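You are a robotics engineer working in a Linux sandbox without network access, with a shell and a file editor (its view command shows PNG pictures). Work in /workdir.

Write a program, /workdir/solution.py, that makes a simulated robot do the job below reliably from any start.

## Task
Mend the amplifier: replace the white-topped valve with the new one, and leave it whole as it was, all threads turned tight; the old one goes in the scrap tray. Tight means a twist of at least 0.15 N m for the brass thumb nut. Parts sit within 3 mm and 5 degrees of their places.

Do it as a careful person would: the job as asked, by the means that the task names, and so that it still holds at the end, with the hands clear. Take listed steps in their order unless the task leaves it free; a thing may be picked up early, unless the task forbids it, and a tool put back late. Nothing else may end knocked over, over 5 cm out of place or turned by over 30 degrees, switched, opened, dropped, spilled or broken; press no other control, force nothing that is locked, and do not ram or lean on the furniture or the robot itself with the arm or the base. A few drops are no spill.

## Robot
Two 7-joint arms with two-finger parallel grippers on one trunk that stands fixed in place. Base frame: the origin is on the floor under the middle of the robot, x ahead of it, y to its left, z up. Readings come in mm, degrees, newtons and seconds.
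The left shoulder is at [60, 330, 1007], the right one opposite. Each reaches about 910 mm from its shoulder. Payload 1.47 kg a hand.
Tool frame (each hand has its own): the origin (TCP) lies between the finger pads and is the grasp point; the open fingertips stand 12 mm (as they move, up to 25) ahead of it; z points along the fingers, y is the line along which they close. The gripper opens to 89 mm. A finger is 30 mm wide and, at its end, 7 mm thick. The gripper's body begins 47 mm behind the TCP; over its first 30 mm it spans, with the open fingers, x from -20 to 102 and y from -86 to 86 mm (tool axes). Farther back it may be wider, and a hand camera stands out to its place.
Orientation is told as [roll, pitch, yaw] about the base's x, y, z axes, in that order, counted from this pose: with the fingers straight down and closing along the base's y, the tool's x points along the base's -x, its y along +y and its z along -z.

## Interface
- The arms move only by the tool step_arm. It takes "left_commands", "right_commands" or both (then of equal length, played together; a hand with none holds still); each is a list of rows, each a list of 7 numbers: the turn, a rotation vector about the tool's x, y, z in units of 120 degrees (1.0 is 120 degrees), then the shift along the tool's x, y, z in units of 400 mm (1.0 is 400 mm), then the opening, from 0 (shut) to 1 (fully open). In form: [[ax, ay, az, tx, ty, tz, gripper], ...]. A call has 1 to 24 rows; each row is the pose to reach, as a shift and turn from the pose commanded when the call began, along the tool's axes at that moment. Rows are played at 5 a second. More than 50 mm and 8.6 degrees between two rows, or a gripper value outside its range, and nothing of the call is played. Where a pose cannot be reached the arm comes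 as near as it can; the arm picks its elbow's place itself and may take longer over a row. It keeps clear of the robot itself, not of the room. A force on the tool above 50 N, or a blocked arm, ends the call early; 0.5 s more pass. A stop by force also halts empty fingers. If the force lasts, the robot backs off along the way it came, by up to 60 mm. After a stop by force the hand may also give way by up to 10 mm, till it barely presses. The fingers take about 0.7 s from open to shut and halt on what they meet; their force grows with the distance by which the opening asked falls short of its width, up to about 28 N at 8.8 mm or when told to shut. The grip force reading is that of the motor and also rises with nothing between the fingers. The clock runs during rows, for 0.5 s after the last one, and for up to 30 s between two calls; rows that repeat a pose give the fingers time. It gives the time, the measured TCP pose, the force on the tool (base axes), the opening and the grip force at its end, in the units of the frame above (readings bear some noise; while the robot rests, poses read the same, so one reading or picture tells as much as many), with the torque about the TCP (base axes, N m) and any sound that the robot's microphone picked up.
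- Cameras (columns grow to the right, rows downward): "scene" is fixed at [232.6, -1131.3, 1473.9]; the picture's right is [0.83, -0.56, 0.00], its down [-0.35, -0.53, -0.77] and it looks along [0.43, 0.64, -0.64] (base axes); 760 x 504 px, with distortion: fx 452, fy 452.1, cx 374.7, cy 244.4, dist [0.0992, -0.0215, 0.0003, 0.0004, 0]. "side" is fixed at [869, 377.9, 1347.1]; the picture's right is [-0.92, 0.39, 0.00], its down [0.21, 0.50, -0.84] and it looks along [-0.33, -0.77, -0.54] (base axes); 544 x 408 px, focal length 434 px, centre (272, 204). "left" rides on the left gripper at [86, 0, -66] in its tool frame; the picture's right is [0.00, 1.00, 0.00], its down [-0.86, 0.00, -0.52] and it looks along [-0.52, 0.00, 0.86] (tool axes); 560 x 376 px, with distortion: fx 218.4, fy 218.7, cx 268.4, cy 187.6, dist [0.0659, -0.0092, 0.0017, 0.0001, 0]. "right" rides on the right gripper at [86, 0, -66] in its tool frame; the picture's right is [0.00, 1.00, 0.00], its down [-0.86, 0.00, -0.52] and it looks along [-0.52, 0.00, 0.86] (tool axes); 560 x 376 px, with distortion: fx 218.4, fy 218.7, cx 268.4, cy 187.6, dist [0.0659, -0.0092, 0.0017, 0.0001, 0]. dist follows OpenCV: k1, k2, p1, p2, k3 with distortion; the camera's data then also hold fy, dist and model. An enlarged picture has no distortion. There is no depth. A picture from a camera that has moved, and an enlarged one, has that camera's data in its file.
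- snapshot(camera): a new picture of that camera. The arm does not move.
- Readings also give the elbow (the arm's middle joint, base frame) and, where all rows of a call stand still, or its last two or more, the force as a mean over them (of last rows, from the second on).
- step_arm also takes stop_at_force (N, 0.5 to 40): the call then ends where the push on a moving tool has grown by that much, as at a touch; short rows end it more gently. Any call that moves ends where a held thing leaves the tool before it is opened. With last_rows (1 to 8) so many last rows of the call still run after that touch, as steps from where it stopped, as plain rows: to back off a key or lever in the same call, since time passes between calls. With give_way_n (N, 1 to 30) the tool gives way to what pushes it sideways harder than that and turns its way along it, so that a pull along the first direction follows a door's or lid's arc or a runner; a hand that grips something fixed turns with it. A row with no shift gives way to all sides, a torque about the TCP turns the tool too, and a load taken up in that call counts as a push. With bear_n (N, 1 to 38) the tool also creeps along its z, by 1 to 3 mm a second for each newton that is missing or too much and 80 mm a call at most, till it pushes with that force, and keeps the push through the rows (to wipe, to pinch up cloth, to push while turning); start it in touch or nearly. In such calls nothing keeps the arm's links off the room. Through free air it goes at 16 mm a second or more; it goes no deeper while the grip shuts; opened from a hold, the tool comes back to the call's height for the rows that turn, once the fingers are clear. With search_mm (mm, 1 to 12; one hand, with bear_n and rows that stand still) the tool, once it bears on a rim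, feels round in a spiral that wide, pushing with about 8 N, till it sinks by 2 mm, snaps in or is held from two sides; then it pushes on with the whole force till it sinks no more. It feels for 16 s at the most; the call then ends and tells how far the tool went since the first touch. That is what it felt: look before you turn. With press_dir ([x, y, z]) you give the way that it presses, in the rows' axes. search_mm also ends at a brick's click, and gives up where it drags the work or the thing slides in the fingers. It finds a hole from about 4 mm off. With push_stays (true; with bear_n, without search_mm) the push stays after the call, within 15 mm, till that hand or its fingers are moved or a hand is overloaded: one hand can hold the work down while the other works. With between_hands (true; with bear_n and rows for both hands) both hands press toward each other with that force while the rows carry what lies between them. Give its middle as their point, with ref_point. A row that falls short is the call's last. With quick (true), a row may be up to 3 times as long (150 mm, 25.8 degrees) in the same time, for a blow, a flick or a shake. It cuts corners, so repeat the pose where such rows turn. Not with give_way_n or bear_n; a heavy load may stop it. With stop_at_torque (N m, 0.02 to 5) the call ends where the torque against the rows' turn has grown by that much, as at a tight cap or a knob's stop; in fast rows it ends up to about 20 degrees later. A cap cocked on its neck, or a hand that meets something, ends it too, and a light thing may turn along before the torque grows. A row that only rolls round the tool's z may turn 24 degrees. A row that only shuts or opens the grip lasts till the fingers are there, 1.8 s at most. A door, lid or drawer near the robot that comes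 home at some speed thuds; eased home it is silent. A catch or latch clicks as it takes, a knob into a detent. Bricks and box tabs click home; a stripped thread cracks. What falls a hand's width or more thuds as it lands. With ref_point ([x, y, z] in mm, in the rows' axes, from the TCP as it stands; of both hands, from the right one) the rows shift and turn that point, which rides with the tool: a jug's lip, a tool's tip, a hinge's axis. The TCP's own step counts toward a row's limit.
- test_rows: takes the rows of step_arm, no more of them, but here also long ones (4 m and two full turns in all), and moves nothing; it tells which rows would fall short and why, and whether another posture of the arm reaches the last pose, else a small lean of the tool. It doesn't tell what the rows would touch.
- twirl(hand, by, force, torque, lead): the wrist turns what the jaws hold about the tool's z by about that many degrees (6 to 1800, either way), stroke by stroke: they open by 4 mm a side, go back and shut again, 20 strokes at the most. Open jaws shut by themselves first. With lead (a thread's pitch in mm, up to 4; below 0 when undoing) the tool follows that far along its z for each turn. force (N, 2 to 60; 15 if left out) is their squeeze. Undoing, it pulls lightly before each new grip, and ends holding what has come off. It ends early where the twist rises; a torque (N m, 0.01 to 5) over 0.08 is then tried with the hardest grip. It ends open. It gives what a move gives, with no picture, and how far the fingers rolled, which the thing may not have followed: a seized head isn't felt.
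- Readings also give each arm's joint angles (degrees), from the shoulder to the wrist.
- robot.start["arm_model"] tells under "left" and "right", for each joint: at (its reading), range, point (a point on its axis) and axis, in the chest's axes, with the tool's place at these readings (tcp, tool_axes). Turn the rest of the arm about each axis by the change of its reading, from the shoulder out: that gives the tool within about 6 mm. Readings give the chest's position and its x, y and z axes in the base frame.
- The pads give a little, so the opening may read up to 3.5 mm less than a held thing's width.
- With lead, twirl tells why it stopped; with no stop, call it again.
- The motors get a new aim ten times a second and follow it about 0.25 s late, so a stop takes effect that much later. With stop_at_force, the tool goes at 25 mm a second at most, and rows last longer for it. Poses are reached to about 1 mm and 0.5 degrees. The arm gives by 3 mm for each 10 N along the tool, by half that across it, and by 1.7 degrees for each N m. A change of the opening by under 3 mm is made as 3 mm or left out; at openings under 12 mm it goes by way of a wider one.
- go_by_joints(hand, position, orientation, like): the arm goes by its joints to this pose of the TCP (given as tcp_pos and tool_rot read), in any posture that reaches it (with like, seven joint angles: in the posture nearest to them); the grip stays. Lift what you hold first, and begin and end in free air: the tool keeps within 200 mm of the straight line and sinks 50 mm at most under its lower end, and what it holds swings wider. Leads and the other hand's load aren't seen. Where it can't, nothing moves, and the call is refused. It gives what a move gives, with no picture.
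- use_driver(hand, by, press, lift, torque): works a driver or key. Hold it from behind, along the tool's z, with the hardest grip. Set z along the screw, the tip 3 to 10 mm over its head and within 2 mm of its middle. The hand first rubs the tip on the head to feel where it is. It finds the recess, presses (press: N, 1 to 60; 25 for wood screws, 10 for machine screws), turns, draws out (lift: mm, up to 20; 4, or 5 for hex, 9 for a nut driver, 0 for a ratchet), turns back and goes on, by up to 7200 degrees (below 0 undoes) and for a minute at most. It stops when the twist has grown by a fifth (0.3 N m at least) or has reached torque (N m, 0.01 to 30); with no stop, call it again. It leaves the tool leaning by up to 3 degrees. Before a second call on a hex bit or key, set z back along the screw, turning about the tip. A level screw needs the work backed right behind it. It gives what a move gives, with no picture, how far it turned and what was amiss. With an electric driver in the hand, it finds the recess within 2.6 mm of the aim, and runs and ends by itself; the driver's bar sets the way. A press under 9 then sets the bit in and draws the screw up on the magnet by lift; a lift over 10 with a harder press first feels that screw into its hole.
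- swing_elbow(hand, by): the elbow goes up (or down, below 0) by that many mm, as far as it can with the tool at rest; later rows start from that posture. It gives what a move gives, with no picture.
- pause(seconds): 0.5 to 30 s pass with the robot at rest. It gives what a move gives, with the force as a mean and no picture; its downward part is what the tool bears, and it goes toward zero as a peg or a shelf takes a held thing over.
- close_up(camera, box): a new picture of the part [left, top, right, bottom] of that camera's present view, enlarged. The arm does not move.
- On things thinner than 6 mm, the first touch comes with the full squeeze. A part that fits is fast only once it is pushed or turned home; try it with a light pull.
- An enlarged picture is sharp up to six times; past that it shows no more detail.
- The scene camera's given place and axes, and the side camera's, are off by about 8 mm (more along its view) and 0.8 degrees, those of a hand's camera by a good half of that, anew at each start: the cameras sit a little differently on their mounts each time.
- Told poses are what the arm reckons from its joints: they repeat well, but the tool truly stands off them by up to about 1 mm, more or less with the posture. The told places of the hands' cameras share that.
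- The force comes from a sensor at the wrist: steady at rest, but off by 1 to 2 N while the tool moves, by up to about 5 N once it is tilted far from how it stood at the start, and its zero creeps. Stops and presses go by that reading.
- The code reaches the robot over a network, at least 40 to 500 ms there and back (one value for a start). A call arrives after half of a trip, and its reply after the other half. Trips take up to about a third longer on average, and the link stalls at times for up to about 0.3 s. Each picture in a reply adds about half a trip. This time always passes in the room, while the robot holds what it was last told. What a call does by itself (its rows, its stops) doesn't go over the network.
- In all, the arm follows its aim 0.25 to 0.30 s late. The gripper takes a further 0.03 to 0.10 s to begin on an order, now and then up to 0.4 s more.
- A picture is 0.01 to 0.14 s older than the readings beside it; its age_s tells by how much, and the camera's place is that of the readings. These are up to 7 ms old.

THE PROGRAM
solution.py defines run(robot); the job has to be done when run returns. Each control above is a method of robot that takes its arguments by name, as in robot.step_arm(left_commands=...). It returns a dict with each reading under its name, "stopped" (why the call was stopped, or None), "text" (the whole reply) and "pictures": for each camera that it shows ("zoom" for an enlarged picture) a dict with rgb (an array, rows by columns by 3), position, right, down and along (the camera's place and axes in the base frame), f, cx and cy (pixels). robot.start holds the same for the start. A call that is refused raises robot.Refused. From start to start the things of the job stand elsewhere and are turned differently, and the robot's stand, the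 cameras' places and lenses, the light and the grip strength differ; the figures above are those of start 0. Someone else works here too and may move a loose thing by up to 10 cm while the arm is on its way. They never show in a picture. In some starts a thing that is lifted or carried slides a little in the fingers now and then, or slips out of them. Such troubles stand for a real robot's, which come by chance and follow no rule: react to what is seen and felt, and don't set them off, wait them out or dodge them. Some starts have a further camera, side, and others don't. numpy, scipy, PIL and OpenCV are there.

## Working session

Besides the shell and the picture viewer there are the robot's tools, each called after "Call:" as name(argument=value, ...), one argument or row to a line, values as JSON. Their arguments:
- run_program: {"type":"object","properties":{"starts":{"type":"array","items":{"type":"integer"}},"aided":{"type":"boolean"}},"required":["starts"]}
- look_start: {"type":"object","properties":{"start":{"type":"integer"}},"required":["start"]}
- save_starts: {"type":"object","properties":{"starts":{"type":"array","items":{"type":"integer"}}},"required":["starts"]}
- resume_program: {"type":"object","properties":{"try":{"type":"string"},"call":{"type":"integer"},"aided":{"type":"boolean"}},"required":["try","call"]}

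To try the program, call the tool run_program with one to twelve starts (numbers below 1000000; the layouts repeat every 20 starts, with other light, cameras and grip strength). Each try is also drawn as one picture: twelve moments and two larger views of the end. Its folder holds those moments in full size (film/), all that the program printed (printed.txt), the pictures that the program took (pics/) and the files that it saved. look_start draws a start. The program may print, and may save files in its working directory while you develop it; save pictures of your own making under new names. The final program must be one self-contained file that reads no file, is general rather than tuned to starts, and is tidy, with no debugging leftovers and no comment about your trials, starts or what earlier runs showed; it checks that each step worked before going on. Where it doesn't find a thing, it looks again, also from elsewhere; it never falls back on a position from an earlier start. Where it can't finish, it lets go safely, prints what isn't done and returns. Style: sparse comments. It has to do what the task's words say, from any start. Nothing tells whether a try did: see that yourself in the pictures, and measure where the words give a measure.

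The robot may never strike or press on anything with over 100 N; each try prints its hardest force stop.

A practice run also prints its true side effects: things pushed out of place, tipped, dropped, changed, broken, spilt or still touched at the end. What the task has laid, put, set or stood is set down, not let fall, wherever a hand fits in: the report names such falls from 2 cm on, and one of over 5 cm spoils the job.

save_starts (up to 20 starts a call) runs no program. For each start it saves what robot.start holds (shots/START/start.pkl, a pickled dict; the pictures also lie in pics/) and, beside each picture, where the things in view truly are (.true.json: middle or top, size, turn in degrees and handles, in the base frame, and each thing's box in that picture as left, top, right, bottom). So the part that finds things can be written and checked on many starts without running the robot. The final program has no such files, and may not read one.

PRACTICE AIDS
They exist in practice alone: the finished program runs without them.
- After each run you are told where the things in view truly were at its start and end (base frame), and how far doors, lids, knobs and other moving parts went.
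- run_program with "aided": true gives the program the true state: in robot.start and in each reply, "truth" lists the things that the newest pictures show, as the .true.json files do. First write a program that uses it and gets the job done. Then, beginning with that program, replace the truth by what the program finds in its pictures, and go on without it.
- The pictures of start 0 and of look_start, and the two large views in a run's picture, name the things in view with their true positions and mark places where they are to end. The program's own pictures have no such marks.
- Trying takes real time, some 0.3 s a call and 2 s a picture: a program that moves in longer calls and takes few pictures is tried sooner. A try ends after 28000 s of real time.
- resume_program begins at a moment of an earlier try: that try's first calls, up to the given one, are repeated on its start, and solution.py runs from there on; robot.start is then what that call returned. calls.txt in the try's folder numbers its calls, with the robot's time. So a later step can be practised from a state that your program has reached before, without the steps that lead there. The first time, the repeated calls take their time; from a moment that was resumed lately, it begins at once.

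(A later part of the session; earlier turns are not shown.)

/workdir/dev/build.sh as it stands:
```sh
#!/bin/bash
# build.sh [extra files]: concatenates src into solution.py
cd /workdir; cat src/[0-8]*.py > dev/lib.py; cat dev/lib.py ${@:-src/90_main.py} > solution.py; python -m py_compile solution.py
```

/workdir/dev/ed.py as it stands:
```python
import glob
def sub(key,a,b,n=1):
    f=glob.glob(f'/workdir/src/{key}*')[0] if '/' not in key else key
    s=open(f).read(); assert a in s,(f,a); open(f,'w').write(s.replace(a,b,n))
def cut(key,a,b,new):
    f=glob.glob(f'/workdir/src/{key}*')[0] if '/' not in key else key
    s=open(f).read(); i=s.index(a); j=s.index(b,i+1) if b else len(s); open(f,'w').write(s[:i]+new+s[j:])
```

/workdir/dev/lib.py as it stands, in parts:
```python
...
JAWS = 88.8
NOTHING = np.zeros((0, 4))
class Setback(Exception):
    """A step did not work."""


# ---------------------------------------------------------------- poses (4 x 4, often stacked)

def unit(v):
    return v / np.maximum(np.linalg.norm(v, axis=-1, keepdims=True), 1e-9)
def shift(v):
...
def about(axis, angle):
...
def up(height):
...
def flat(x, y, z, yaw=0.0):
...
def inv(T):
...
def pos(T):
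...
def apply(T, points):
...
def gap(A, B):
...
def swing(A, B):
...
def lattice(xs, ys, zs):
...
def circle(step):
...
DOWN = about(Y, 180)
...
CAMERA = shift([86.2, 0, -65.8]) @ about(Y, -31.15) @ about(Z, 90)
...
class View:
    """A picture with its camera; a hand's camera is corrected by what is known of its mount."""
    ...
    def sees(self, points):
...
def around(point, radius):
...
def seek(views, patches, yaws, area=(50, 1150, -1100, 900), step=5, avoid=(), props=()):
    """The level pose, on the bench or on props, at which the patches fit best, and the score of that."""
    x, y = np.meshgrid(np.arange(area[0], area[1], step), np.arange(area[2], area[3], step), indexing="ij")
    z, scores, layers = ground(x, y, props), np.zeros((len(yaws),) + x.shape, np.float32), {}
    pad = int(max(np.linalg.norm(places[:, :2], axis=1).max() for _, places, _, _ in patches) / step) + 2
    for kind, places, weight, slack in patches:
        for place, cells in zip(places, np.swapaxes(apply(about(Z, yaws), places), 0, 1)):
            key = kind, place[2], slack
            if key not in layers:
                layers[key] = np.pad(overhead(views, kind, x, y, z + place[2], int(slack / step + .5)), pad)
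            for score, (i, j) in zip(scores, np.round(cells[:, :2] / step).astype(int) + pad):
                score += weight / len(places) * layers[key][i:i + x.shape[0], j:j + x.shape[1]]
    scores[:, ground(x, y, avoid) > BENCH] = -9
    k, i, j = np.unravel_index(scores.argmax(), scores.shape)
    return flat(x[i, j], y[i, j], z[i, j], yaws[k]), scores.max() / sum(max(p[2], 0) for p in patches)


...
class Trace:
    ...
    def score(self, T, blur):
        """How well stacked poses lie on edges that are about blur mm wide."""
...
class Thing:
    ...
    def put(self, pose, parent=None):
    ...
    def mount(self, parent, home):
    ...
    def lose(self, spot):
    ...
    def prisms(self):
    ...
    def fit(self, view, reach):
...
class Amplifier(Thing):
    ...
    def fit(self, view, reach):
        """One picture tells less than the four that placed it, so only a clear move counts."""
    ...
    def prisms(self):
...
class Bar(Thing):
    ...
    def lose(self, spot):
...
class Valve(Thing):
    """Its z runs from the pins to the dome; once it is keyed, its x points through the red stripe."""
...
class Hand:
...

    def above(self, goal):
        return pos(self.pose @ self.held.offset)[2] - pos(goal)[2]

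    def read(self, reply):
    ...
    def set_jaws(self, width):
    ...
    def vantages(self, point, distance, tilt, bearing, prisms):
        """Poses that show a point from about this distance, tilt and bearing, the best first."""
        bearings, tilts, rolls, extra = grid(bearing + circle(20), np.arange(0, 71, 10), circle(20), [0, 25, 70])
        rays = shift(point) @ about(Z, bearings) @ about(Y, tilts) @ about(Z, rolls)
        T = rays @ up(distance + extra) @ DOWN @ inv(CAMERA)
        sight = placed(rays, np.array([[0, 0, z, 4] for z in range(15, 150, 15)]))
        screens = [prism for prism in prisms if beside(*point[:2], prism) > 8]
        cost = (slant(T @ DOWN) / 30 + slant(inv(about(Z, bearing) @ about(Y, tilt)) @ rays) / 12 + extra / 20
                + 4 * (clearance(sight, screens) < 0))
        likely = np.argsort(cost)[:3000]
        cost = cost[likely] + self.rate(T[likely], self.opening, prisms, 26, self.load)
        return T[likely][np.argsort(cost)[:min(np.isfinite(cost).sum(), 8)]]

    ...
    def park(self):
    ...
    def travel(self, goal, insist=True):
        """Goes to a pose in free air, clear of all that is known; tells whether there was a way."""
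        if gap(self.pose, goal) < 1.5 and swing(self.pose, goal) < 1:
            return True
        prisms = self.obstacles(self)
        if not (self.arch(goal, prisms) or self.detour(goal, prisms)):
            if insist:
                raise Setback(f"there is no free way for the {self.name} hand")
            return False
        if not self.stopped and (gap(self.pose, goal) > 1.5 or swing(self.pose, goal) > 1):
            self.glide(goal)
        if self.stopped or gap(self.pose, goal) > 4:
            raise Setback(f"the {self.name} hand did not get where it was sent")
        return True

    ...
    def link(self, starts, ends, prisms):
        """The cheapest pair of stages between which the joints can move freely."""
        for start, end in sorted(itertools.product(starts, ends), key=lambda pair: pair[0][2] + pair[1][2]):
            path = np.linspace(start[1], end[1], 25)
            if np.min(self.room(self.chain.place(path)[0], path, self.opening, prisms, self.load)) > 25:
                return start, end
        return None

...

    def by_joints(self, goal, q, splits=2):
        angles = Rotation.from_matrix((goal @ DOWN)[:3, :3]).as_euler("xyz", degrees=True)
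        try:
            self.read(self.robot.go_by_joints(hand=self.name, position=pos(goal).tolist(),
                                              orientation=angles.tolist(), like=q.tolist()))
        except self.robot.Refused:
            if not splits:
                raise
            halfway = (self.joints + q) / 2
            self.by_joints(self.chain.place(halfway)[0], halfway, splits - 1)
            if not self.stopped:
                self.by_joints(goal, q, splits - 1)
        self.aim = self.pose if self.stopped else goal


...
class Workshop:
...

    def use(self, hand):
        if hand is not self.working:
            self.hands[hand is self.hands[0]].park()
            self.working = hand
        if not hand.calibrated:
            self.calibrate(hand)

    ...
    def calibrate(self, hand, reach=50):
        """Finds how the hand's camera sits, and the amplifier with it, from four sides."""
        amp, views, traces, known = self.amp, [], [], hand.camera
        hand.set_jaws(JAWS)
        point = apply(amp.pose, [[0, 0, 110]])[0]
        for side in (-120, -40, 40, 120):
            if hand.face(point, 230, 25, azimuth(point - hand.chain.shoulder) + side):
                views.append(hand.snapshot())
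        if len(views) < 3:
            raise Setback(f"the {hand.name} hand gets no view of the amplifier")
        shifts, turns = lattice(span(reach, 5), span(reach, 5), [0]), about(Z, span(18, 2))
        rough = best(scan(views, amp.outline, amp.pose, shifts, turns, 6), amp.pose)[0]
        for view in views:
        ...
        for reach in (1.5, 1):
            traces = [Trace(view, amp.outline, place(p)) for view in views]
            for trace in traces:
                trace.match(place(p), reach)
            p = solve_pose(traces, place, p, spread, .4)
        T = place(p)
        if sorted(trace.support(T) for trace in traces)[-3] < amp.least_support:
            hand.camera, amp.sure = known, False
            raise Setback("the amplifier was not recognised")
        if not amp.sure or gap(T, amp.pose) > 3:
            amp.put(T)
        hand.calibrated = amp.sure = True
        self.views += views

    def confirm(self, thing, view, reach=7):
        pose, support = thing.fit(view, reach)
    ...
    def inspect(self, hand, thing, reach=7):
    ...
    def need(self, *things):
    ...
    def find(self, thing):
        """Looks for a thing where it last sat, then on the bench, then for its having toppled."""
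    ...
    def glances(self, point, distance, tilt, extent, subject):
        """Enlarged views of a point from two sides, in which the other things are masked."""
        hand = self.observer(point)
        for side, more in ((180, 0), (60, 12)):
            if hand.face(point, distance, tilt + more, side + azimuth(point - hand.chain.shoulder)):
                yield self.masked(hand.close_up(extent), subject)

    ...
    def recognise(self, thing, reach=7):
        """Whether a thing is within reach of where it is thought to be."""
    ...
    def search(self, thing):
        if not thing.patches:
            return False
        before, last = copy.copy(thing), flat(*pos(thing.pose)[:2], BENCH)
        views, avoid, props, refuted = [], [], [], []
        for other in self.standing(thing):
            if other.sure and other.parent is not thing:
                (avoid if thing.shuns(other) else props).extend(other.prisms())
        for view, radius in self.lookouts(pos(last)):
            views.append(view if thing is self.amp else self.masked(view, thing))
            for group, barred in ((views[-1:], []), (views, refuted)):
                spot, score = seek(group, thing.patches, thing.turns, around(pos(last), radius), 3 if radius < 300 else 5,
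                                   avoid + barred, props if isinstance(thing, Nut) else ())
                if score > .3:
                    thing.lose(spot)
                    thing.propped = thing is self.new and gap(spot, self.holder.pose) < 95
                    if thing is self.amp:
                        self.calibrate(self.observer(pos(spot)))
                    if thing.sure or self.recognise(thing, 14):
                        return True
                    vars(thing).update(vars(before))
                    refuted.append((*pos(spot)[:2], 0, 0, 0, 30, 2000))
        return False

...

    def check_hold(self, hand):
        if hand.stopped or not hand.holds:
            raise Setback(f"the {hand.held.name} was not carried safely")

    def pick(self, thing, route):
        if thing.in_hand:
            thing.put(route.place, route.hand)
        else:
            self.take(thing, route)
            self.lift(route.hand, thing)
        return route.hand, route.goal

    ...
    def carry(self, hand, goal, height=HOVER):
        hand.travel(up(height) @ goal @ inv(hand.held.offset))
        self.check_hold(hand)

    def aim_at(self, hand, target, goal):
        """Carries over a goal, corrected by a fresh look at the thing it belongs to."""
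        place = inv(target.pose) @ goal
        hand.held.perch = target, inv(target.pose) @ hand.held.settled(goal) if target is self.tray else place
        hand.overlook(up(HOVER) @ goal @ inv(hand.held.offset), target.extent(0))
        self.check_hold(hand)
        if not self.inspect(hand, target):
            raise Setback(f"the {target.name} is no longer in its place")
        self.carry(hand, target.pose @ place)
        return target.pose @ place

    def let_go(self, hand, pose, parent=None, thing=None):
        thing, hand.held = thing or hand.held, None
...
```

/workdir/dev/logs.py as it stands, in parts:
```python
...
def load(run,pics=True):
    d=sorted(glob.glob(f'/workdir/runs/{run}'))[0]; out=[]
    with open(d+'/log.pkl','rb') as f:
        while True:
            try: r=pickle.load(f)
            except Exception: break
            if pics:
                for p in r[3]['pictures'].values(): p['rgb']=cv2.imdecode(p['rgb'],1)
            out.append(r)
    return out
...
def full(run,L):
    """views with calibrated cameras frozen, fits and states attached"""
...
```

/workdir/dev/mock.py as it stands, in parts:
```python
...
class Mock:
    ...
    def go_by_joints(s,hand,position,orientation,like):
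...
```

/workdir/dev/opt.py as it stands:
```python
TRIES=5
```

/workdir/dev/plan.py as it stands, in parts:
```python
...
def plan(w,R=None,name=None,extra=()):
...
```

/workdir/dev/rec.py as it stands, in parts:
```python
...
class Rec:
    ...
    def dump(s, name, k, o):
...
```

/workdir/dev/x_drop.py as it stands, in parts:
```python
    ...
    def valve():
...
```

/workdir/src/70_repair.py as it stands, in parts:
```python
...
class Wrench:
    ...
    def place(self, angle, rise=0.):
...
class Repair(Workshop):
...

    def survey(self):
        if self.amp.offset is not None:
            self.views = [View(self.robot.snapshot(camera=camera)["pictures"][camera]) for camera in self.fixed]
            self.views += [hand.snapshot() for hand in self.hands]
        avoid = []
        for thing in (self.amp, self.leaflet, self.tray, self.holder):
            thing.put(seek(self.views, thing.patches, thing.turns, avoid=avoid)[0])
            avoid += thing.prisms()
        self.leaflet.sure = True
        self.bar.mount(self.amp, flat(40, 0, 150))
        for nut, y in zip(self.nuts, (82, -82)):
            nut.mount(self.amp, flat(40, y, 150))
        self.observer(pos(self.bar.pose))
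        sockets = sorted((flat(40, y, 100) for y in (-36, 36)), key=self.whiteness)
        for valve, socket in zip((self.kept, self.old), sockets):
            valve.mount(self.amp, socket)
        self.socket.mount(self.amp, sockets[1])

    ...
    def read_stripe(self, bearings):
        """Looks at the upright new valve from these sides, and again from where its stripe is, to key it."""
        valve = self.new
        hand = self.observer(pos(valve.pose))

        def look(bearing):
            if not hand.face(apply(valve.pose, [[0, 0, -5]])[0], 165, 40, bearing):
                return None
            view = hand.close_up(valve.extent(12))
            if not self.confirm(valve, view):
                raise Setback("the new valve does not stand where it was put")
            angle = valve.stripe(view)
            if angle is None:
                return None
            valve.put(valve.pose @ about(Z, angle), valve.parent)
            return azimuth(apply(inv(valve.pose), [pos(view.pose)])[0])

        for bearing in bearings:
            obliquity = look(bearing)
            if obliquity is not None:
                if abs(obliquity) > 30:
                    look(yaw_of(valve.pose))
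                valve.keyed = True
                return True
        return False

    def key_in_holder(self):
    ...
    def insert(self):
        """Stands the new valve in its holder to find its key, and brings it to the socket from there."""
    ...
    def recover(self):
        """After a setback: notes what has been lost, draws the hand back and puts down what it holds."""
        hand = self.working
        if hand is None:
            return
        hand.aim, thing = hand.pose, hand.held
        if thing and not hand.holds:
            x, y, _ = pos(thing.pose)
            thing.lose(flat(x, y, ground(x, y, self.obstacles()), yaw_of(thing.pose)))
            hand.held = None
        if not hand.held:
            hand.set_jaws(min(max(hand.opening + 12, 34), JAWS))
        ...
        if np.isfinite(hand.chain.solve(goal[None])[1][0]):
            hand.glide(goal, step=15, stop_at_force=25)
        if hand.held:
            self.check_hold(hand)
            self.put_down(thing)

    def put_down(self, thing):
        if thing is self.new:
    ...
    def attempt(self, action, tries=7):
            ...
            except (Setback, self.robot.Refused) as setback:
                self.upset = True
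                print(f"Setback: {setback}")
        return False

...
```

```bash
cd /workdir; python - <<'E'
import sys; sys.path.insert(0,'dev')
from ed import *
sub('10','''    """A step did not work."""
''','''    """A step did not work."""


class Moved(Setback):
    """Something was found in another place, so a step needs a new plan."""
''')
# hand
sub('50',"        T = rays @ up(distance + extra) @ DOWN @ inv(CAMERA)\n","        T = rays @ up(distance + extra) @ DOWN @ inv(CAMERA @ about(X, 18 if self.held else 0))\n")
sub('50','''        if self.stopped or gap(self.pose, goal) > 4:
            raise Setback(f"the {self.name} hand did not get where it was sent")''','''        self.check_hold()
        if self.stopped or gap(self.pose, goal) > 4:
            raise Setback(f"the {self.name} hand did not get where it was sent")''')
sub('50','''    def above(self, goal):''','''    def check_hold(self):
        if self.held and not self.holds:
            raise Setback(f"the {self.held.name} slipped out of the fingers")

    def above(self, goal):''')
sub('50','''            path = np.linspace(start[1], end[1], 25)
            if np.min(self.room(self.chain.place(path)[0], path, self.opening, prisms, self.load)) > 25:
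''','''            path = np.linspace(start[1], end[1], 25)
            room, height = self.room(self.chain.place(path)[0], path, self.opening, prisms, self.load)
            if room.min() > 25 and height.min() > max(min(height[0], height[-1], 80) - 10, 25):
''')
cut('50',"    def by_joints(",None,'''    def by_joints(self, goal, q, splits=3):
        """The robot picks a way of its own for a move that sags or bulges much, so such moves go in parts."""
        path = pos(self.chain.place(np.linspace(self.joints, q, 21))[0])
        bulge = np.linalg.norm(path - np.linspace(path[0], path[-1], 21), axis=1).max()
        if not splits or bulge < 160 and path[[0, -1], 2].min() - path[:, 2].min() < 30:
            angles = Rotation.from_matrix((goal @ DOWN)[:3, :3]).as_euler("xyz", degrees=True)
            try:
                self.read(self.robot.go_by_joints(hand=self.name, position=pos(goal).tolist(),
                                                  orientation=angles.tolist(), like=q.tolist()))
                self.aim = self.pose if self.stopped else goal
                return
            except self.robot.Refused:
                if not splits:
                    raise
        halfway = (self.joints + q) / 2
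        self.by_joints(self.chain.place(halfway)[0], halfway, splits - 1)
        if not self.stopped:
            self.by_joints(goal, q, splits - 1)

''')
# workshop
cut('60',"    def use(self, hand):","        point = apply(amp.pose",'''    def switch(self, hand):
        if hand is not self.working:
            self.hands[hand is self.hands[0]].park()
            self.working = hand
        return hand

    def use(self, hand):
        """Readies a hand for exact work."""
        if not self.switch(hand).calibrated and not self.calibrate(hand):
            raise Setback("the amplifier is no longer in its place")
        return hand

    def observer(self, point):
        """The hand that holds something, or else the one that is best placed to look at a point."""
        return min(self.hands, key=lambda h: (not h.held, np.linalg.norm(point - h.chain.shoulder) - 130 * h.calibrated))

    def calibrate(self, hand, reach=50):
        """Finds how the hand's camera sits, and the amplifier with it, from four sides; tells whether it could."""
        amp, views, traces, known = self.amp, [], [], hand.camera
        if not self.switch(hand).held:
            hand.set_jaws(JAWS)
''')
sub('60','''            raise Setback("the amplifier was not recognised")
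''','''            return False
''')
sub('60','''        self.views += views
''','''        self.views += views
        return True
''')
sub('60','''        hand = self.observer(point)
        for side, more''','''        hand = self.use(self.observer(point))
        for side, more''')
sub('60',"            hand = self.observer(point)\n","            hand = self.switch(self.observer(point))\n")
sub('60','''                    if thing is self.amp:
                        self.calibrate(self.observer(pos(spot)))
                    if thing.sure or self.recognise(thing, 14):
''','''                    if self.calibrate(self.observer(pos(spot))) if thing is self.amp else self.recognise(thing, 14):
''')
cut('60',"    def check_hold(self, hand):","    def pick(","")
sub('60','''        self.check_hold(hand)

    def pick''','''        hand.check_hold()

    def pick''')
sub('60','''        hand.travel(up(height) @ goal @ inv(hand.held.offset))
        self.check_hold(hand)
''','''        hand.travel(up(height) @ goal @ inv(hand.held.offset))
''')
sub('60','''        self.check_hold(hand)
        if not self.inspect(hand, target):
            raise Setback(f"the {target.name} is no longer in its place")
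''','''        if not self.inspect(hand, target):
            before = target.pose
            self.find(target)
            if gap(before, target.pose) > 8 or swing(before, target.pose) > 5:
                raise Moved(f"the {target.name} has been moved")
''')
sub('70','''            self.check_hold(hand)
            self.put_down(thing)''','''            self.put_down(thing)''')
cut('70',"    def survey(self):","        sockets = sorted",'''    def survey(self):
        if self.amp.offset is None:
            avoid = []
            for thing in (self.amp, self.leaflet, self.tray, self.holder):
                thing.put(seek(self.views, thing.patches, thing.turns, avoid=avoid)[0])
                avoid += thing.prisms()
            self.leaflet.sure = True
            self.bar.mount(self.amp, flat(40, 0, 150))
            for nut, y in zip(self.nuts, (82, -82)):
                nut.mount(self.amp, flat(40, y, 150))
            self.calibrate(self.observer(pos(self.bar.pose)))
        self.need(self.amp)
''')
sub('70',"        hand = self.observer(pos(valve.pose))","        hand = self.use(self.observer(pos(valve.pose)))")
sub('70','''        if hand.held:
            self.put_down(thing)''','''        hand.check_hold()
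        self.need(self.amp)
        if hand.held:
            self.put_down(thing)''')
sub('70','''                self.upset = True
                print(f"Setback: {setback}")
''','''                self.upset = self.upset or not isinstance(setback, Moved)
                print(f"Setback: {setback}")
        self.upset = True
''')
E
grep -n "check_hold" src/*.py; sed -n '/def recover/,/def steps/p' src/70_repair.py
```

```text
src/50_hand.py:23:    def check_hold(self):
src/50_hand.py:197:        self.check_hold()
src/60_workshop.py:292:        hand.check_hold()
src/70_repair.py:295:        hand.check_hold()
    def recover(self):
        """After a setback: notes what has been lost, draws the hand back and puts down what it holds."""
        hand = self.working
        if hand is None:
            return
        hand.aim, thing = hand.pose, hand.held
        if thing and not hand.holds:
            x, y, _ = pos(thing.pose)
            thing.lose(flat(x, y, ground(x, y, self.obstacles()), yaw_of(thing.pose)))
            hand.held = None
        if not hand.held:
            hand.set_jaws(min(max(hand.opening + 12, 34), JAWS))
        goal = up(30) @ hand.pose if hand.held else back(hand.pose, 30)
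        if np.isfinite(hand.chain.solve(goal[None])[1][0]):
            hand.glide(goal, step=15, stop_at_force=25)
        hand.check_hold()
        self.need(self.amp)
        if hand.held:
            self.put_down(thing)

    def put_down(self, thing):
        if thing is self.new:
            keyed, thing.keyed = thing.keyed, False
            if keyed or self.storage(thing).hand is None:
                return self.into_holder()
        self.store(thing)

    def attempt(self, action, tries=7):
        """Tells whether an action got done, recovering after each setback."""
        for _ in range(tries):
            try:
                if self.upset:
                    self.recover()
                self.upset = False
                action()
                return True
            except (Setback, self.robot.Refused) as setback:
                self.upset = self.upset or not isinstance(setback, Moved)
                print(f"Setback: {setback}")
        self.upset = True
        return False

    def steps(self):
```

```bash
cd /workdir; python - <<'E'
import sys; sys.path.insert(0,'dev')
from ed import *
sub('60','''        if not self.inspect(hand, target):
            before = target.pose
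            self.find(target)
            if gap(before, target.pose) > 8 or swing(before, target.pose) > 5:
                raise Moved(f"the {target.name} has been moved")
''','''        if not (self.inspect(hand, target) or self.recognise(target)):
            self.find(target)
            raise Moved(f"the {target.name} was not in its place")
''')
E
dev/build.sh dev/rec.py dev/main.py dev/opt.py
cat > dev/t_vseek.py <<'E'
"""lying valves in wide views: rank of truth under the patches"""
import sys,os; sys.path.insert(0,'dev')
from logs import *; import lib as L; from lib import *
out=[]
for d in sorted(glob.glob('runs/01[4-9]_*')+glob.glob('runs/02[0-3]_*')+glob.glob('runs/030*')):
    try: V=full(os.path.basename(d),L)
    except Exception as e: continue
    k=0
    for v in V:
        if v.kind not in('left','right') or 'lookouts' not in v.stack or not v.truth: continue
        for t in v.truth:
            if t['name'] in('valve','white-topped valve') and t['tilt']>60 and t['centre'][2]<775 and v.sees(np.array([t['centre']]))[0] and k<14:
                out.append((os.path.basename(d),v.n,t,dict(rgb=v.rgb,size=v.size,focal=v.focal,centre=v.centre,dist=v.dist,told=v.pose,hand=None,blurred={},blockers=NOTHING,clear=v.clear),v.truth)); k+=1
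pickle.dump(out,open('dev/vseek.pkl','wb')); print(collections.Counter((o[2]['name']) for o in out), collections.Counter(o[0] for o in out if o[2]['name']!='valve'))
E
python dev/t_vseek.py
```

```text
Counter({'valve': 109, 'white-topped valve': 19}) Counter({'030_start65': 9, '022_start36': 6, '022_start22': 1, '022_start23': 1, '023_start52': 1, '030_start61': 1})
```

```bash
cd /workdir; cat > dev/t_vseek2.py <<'E'
import sys,os; sys.path.insert(0,'dev')
from logs import *; import lib as L; from lib import *
D=pickle.load(open('dev/vseek.pkl','rb'))
def mk(d): v=View.__new__(View); v.__dict__.update(d); return v
body=lambda xs,z=16: lattice(xs,[-6,6],[z])
rimb=np.vstack([lattice([-30,0,30],[-38,38],[16]),lattice([-70,70],[0],[16])])
P={'cur':(Valve.patches,Valve.patches),
 'new':([("bench",body([-26,-13,0,13,26,39]),-1,0),("dark",body([-26,39]),1,3),("red",body([-26],20),.4,0),("red",body([0,20,39]),-1,0),("bench",rimb,1,0)],
        [("bench",body([-26,39]),-1,0),("dark",body([-26]),.7,3),("paper",body([36],22),.7,3),("red",body([-26],20),.4,0),("red",body([0,20,39]),-1,0),("bench",rimb,.6,0)])}
for name,(pn,po) in P.items():
    res=[]
    for run,n,t,d,truth in D:
        v=mk(d); c=np.array(t['centre']); old=t['name']!='valve'
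        if not old and len(res)%2 and 0: continue
        T,s=seek([v],po if old else pn,circle(15),around(c,260),4)
        res.append((old,np.linalg.norm(pos(T)[:2]-c[:2]),s,run,n))
    for old in(False,True):
        r=[x for x in res if x[0]==old]; print(name,'old' if old else 'new',sum(x[1]<14 and x[2]>.3 for x in r),'/',len(r),'median score %.2f'%np.median([x[2] for x in r if x[1]<14] or [0]),[('%s:%d'%(x[3][-7:],x[4]),round(x[1]),round(float(x[2]),2)) for x in r if not(x[1]<14 and x[2]>.3)][:22])
E
python dev/t_vseek2.py
```

```text
cur new 47 / 109 median score 0.82 [('start22:14', 208, 0.78), ('start22:19', 200, 0.82), ('start22:29', 28, 0.73), ('start22:216', 173, 0.8), ('start23:26', 20, 0.79), ('start23:28', 23, 0.8), ('start23:176', 191, 0.68), ('start23:226', 209, 0.84), ('start32:22', 235, 0.86), ('start32:26', 230, 0.86), ('start34:12', 169, 0.74), ('start34:16', 169, 0.75), ('start34:78', 185, 0.65), ('start35:58', 88, 0.94), ('start35:62', 86, 0.94), ('start35:74', 198, 0.79), ('start35:76', 52, 0.79), ('start35:139', 118, 0.75), ('start35:160', 89, 0.96), ('start36:185', 213, 0.77), ('start36:325', 103, 0.71), ('start36:382', 272, 0.74)]
cur old 0 / 19 median score 0.00 [('start22:335', 53, 0.88), ('start23:341', 48, 0.91), ('start36:281', 269, 0.67), ('start36:296', 255, 0.66), ('start36:311', 282, 0.62), ('start36:369', 269, 0.67), ('start36:394', 279, 0.62), ('start36:454', 269, 0.67), ('start52:355', 47, 0.89), ('start61:236', 46, 0.88), ('start65:203', 204, 0.78), ('start65:215', 178, 0.84), ('start65:229', 180, 0.84), ('start65:241', 239, 0.83), ('start65:274', 178, 0.84), ('start65:279', 204, 0.77), ('start65:292', 181, 0.84), ('start65:308', 180, 0.84), ('start65:320', 239, 0.83)]
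new new 47 / 109 median score 0.82 [('start22:14', 208, 0.78), ('start22:19', 200, 0.82), ('start22:29', 28, 0.73), ('start22:216', 173, 0.8), ('start23:28', 23, 0.8), ('start23:176', 191, 0.68), ('start23:226', 209, 0.84), ('start32:22', 235, 0.86), ('start32:26', 240, 0.84), ('start34:12', 169, 0.74), ('start34:16', 169, 0.74), ('start34:78', 185, 0.65), ('start35:58', 88, 0.88), ('start35:62', 89, 0.89), ('start35:74', 198, 0.79), ('start35:76', 52, 0.79), ('start35:139', 118, 0.75), ('start35:160', 89, 0.89), ('start36:185', 213, 0.77), ('start36:215', 112, 0.69), ('start36:325', 103, 0.71), ('start36:382', 272, 0.74)]
new old 6 / 19 median score 0.80 [('start36:281', 262, 0.64), ('start36:296', 311, 0.46), ('start36:311', 305, 0.44), ('start36:369', 262, 0.64), ('start36:394', 279, 0.41), ('start36:454', 262, 0.64), ('start52:355', 201, 0.79), ('start65:203', 36, 0.86), ('start65:215', 30, 0.77), ('start65:229', 184, 0.79), ('start65:274', 60, 0.87), ('start65:292', 28, 0.76), ('start65:308', 192, 0.8)]
```

```bash
cd /workdir; cat src/32_edges.py | sed -n 55,151p
```

```text
        return self.view.pixels(apply(T, self.points))

    def strength(self, uv, image, width):
        slope = sample(image, uv + width * self.normal) - sample(image, uv - width * self.normal)
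        return np.where(self.light, np.maximum(self.light * slope.mean(-1), 0), np.sqrt((slope ** 2).mean(-1)))

    def score(self, T, blur):
        """How well stacked poses lie on edges that are about blur mm wide."""
        width = max(blur * np.median(self.scale) / 2, .8)
        return np.tanh(self.strength(self.pixels(T), self.view.lifted(width), width) / 14).sum(-1) / self.count

    def match(self, T, reach):
        """Finds the edge across each point, within reach mm."""
        uv, steps = self.pixels(T), np.linspace(-1, 1, 33)[:, None]
        width = max(.15 * np.median(self.scale), .9)
        offsets = steps * np.maximum(reach * self.scale, 2)
        s = self.strength(uv + offsets[..., None] * self.normal, self.view.lifted(width), width)
        peak = (s[1:-1] >= s[:-2]) & (s[1:-1] > s[2:])
        k, i = (np.sqrt(s[1:-1]) * peak * (1 - .6 * steps[1:-1] ** 2)).argmax(0) + 1, np.arange(len(uv))
        a, b, c = s[k - 1, i], s[k, i], s[k + 1, i]
        found = offsets[k, i] + (offsets[1] - offsets[0]) * (c - a) / np.maximum(4 * b - 2 * a - 2 * c, 1e-6)
        self.weight = peak[k - 1, i] * np.clip((b - 3) / 8, 0, 1)
        self.found = uv + np.where(self.weight > 0, found, 0)[:, None] * self.normal

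    def misses(self, T):
        return np.sum((self.pixels(T) - self.found) * self.normal, -1) / self.scale

    def support(self, T, tolerance=.6):
        return np.sum(self.weight * (abs(self.misses(T)) < tolerance)) / self.count


def solve_pose(traces, place, p, spread, noise):
    """Robust fit of the numbers that place() turns into a pose; spread is how far each is likely to be off 0."""
    def misses(p):
        T = place(p)
        return np.concatenate([t.misses(T) for t in traces])

    trust = np.concatenate([t.weight for t in traces])
    for _ in range(4):
        r = misses(p)
        J = np.array([misses(p + d) - r for d in np.eye(len(p)) * .01]).T * 100
        step = np.zeros(len(p))
        for _ in range(5):
            w = trust / (1 + ((r + J @ step) / noise) ** 2) ** 2 / (4 * noise) ** 2
            step = -np.linalg.solve(J.T * w @ J + np.diag(spread ** -2.), J.T * w @ r + p / spread ** 2)
        p = p + step
    return p


def scan(views, outline, T, shifts, turns, blur):
    """The best few of these shifts and turns of T, given in its own axes, each with its score."""
    found = []
    for base in T @ turns:
        poses = shift(shifts @ T[:3, :3].T) @ base
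        traces = [trace for trace in (Trace(view, outline, base) for view in views) if len(trace.points) > 8]
        if traces:
            scores = sum(trace.score(poses, blur) for trace in traces) / len(views)
            found.append((poses[scores.argmax()], scores.max()))
    return sorted(found, key=lambda fit: -fit[1])[:3]


def best(fits, default=None):
    return max(fits, key=lambda fit: fit[1], default=(default, 0))


def span(reach, step):
    return step * np.arange(-int(reach / step), int(reach / step) + 1)


def refine(view, outline, T, spread, reaches=(2, 1.2, .8)):
    """Fits T by those shifts and turns whose spread is not 0; gives it with the share of edges met."""
    spread = np.array(spread, float)
    free = np.eye(6)[spread > 0]

    def place(p):
        return T @ shift((p @ free)[:3]) @ turn((p @ free)[3:])

    p = np.zeros(len(free))
    for reach in reaches:
        trace = Trace(view, outline, place(p))
        if len(trace.points) <= 8:
            return T, 0
        trace.match(place(p), reach)
        p = solve_pose([trace], place, p, free @ spread, reach / 2.5)
    return place(p), trace.support(place(p))


def locate(view, outline, T, spread):
    """Searches for an outline within the spread (three shifts, three turns) of T, in its own axes."""
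    size = np.linalg.norm(outline(500 * Z)[:, :3], axis=1).max()
    for step in max(max(spread[:3]) / 8, .8) * 1.2 ** np.arange(12):
        spans = [span(*pair) for pair in zip(spread, [step] * 3 + [np.degrees(1.5 * step / size)] * 3)]
        if np.prod([len(values) for values in spans]) < 12000:
            break
    guesses = scan([view], outline, T, lattice(*spans[:3]), turn(lattice(*spans[3:])), step) + [(T, 0)]
    return best(refine(view, outline, guess, spread, (max(2 * step, 2), 2, 1.2, .8)) for guess, _ in guesses)
```

```bash
cd /workdir; python - <<'E'
import sys; sys.path.insert(0,'dev')
from ed import *
sub('30','''    """The level pose, on the bench or on props, at which the patches fit best, and the score of that."""''','''    """Level poses, on the bench or on props, at which the patches fit best, each with its score."""''')
cut('30',"    k, i, j = np.unravel_index(scores.argmax()",None,'''    while True:
        k, i, j = np.unravel_index(scores.argmax(), scores.shape)
        yield flat(x[i, j], y[i, j], z[i, j], yaws[k]), scores.max() / sum(max(p[2], 0) for p in patches)
        scores[:, np.hypot(x - x[i, j], y - y[i, j]) < 20] = -9

''')
E
dev/build.sh dev/rec.py dev/main.py dev/opt.py
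cat > dev/t_vseek2.py <<'E'
import sys,os,time; sys.path.insert(0,'dev')
from logs import *; import lib as L; from lib import *
D=pickle.load(open('dev/vseek.pkl','rb'))
def mk(d): v=View.__new__(View); v.__dict__.update(d); return v
body=lambda xs,z=16: lattice(xs,[-6,6],[z])
rimb=np.vstack([lattice([-30,0,30],[-38,38],[16]),lattice([-70,70],[0],[16])])
pn,po=([("bench",body([-26,-13,0,13,26,39]),-1,0),("dark",body([-26,39]),1,3),("red",body([-26],20),.4,0),("red",body([0,20,39]),-1,0),("bench",rimb,1,0)],
        [("bench",body([-26,39]),-1,0),("dark",body([-26]),.7,3),("paper",body([36],22),.7,3),("red",body([-26],20),.4,0),("red",body([0,20,39]),-1,0),("bench",rimb,.6,0)])
res=[]
for run,n,t,d,truth in D[int(sys.argv[1])::2]:
    v=mk(d); c=np.array(t['centre']); old=t['name']!='valve'; V=Valve('a'); row=[]; t0=time.time()
    for T,s in itertools.islice(seek([v],po if old else pn,circle(15),around(c,260),4),8):
        V.lose(T); P,sup=V.fit(v,11); row.append((np.linalg.norm(pos(T)[:2]-c[:2]),np.linalg.norm(pos(P)[:2]-c[:2]),s,sup))
    res.append((old,run,n,np.array(row),gap(v.pose,shift(c)),time.time()-t0))
pickle.dump(res,open(f'/tmp/vs{sys.argv[1]}.pkl','wb'))
E
export OMP_NUM_THREADS=1; python dev/t_vseek2.py 0 & python dev/t_vseek2.py 1; wait
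cat > /tmp/a.py <<'E'
import pickle,numpy as np
R=pickle.load(open('/tmp/vs0.pkl','rb'))+pickle.load(open('/tmp/vs1.pkl','rb'))
print('time',np.mean([r[5] for r in R]))
for old in(0,1):
    Q=[r for r in R if r[0]==old]
    print('old',old,len(Q),'in top8',sum((r[3][:,1]<12).any() for r in Q),'top1 colour',sum(r[3][0,1]<12 for r in Q),*['w%.1f:%d'%(w,sum(r[3][(r[3][:,2]*w+r[3][:,3]).argmax(),1]<12 for r in Q)) for w in(0,.3,.6,1)])
    t=np.array([r[3][r[3][:,1]<12,3].max() for r in Q if (r[3][:,1]<12).any()]); f=np.array([r[3][r[3][:,1]>30,3].max() for r in Q]); print(np.percentile(t,[5,25,50]).round(2),np.percentile(f,[50,75,95]).round(2))
    print([(r[1][-7:],r[2],round(r[4])) for r in Q if not (r[3][:,1]<12).any()])
E
python /tmp/a.py
```

```text
time 7.5657140500843525
old 0 109 in top8 92 top1 colour 50 w0.0:78 w0.3:79 w0.6:76 w1.0:75
[0.38 0.42 0.45] [0.36 0.41 0.48]
[('start23', 176, 307), ('start32', 22, 270), ('start34', 78, 369), ('start35', 76, 404), ('start35', 160, 216), ('start36', 382, 598), ('start36', 468, 598), ('start52', 23, 270), ('start55', 27, 412), ('start22', 19, 308), ('start23', 226, 288), ('start32', 26, 270), ('start35', 139, 282), ('start36', 185, 576), ('start37', 18, 599), ('start38', 26, 511), ('start52', 27, 271)]
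old 1 19 in top8 13 top1 colour 6 w0.0:13 w0.3:13 w0.6:13 w1.0:13
[0.52 0.56 0.58] [0.31 0.36 0.41]
[('start36', 296, 1105), ('start36', 281, 1073), ('start36', 311, 1139), ('start36', 369, 1073), ('start36', 394, 1140), ('start36', 454, 1073)]
```

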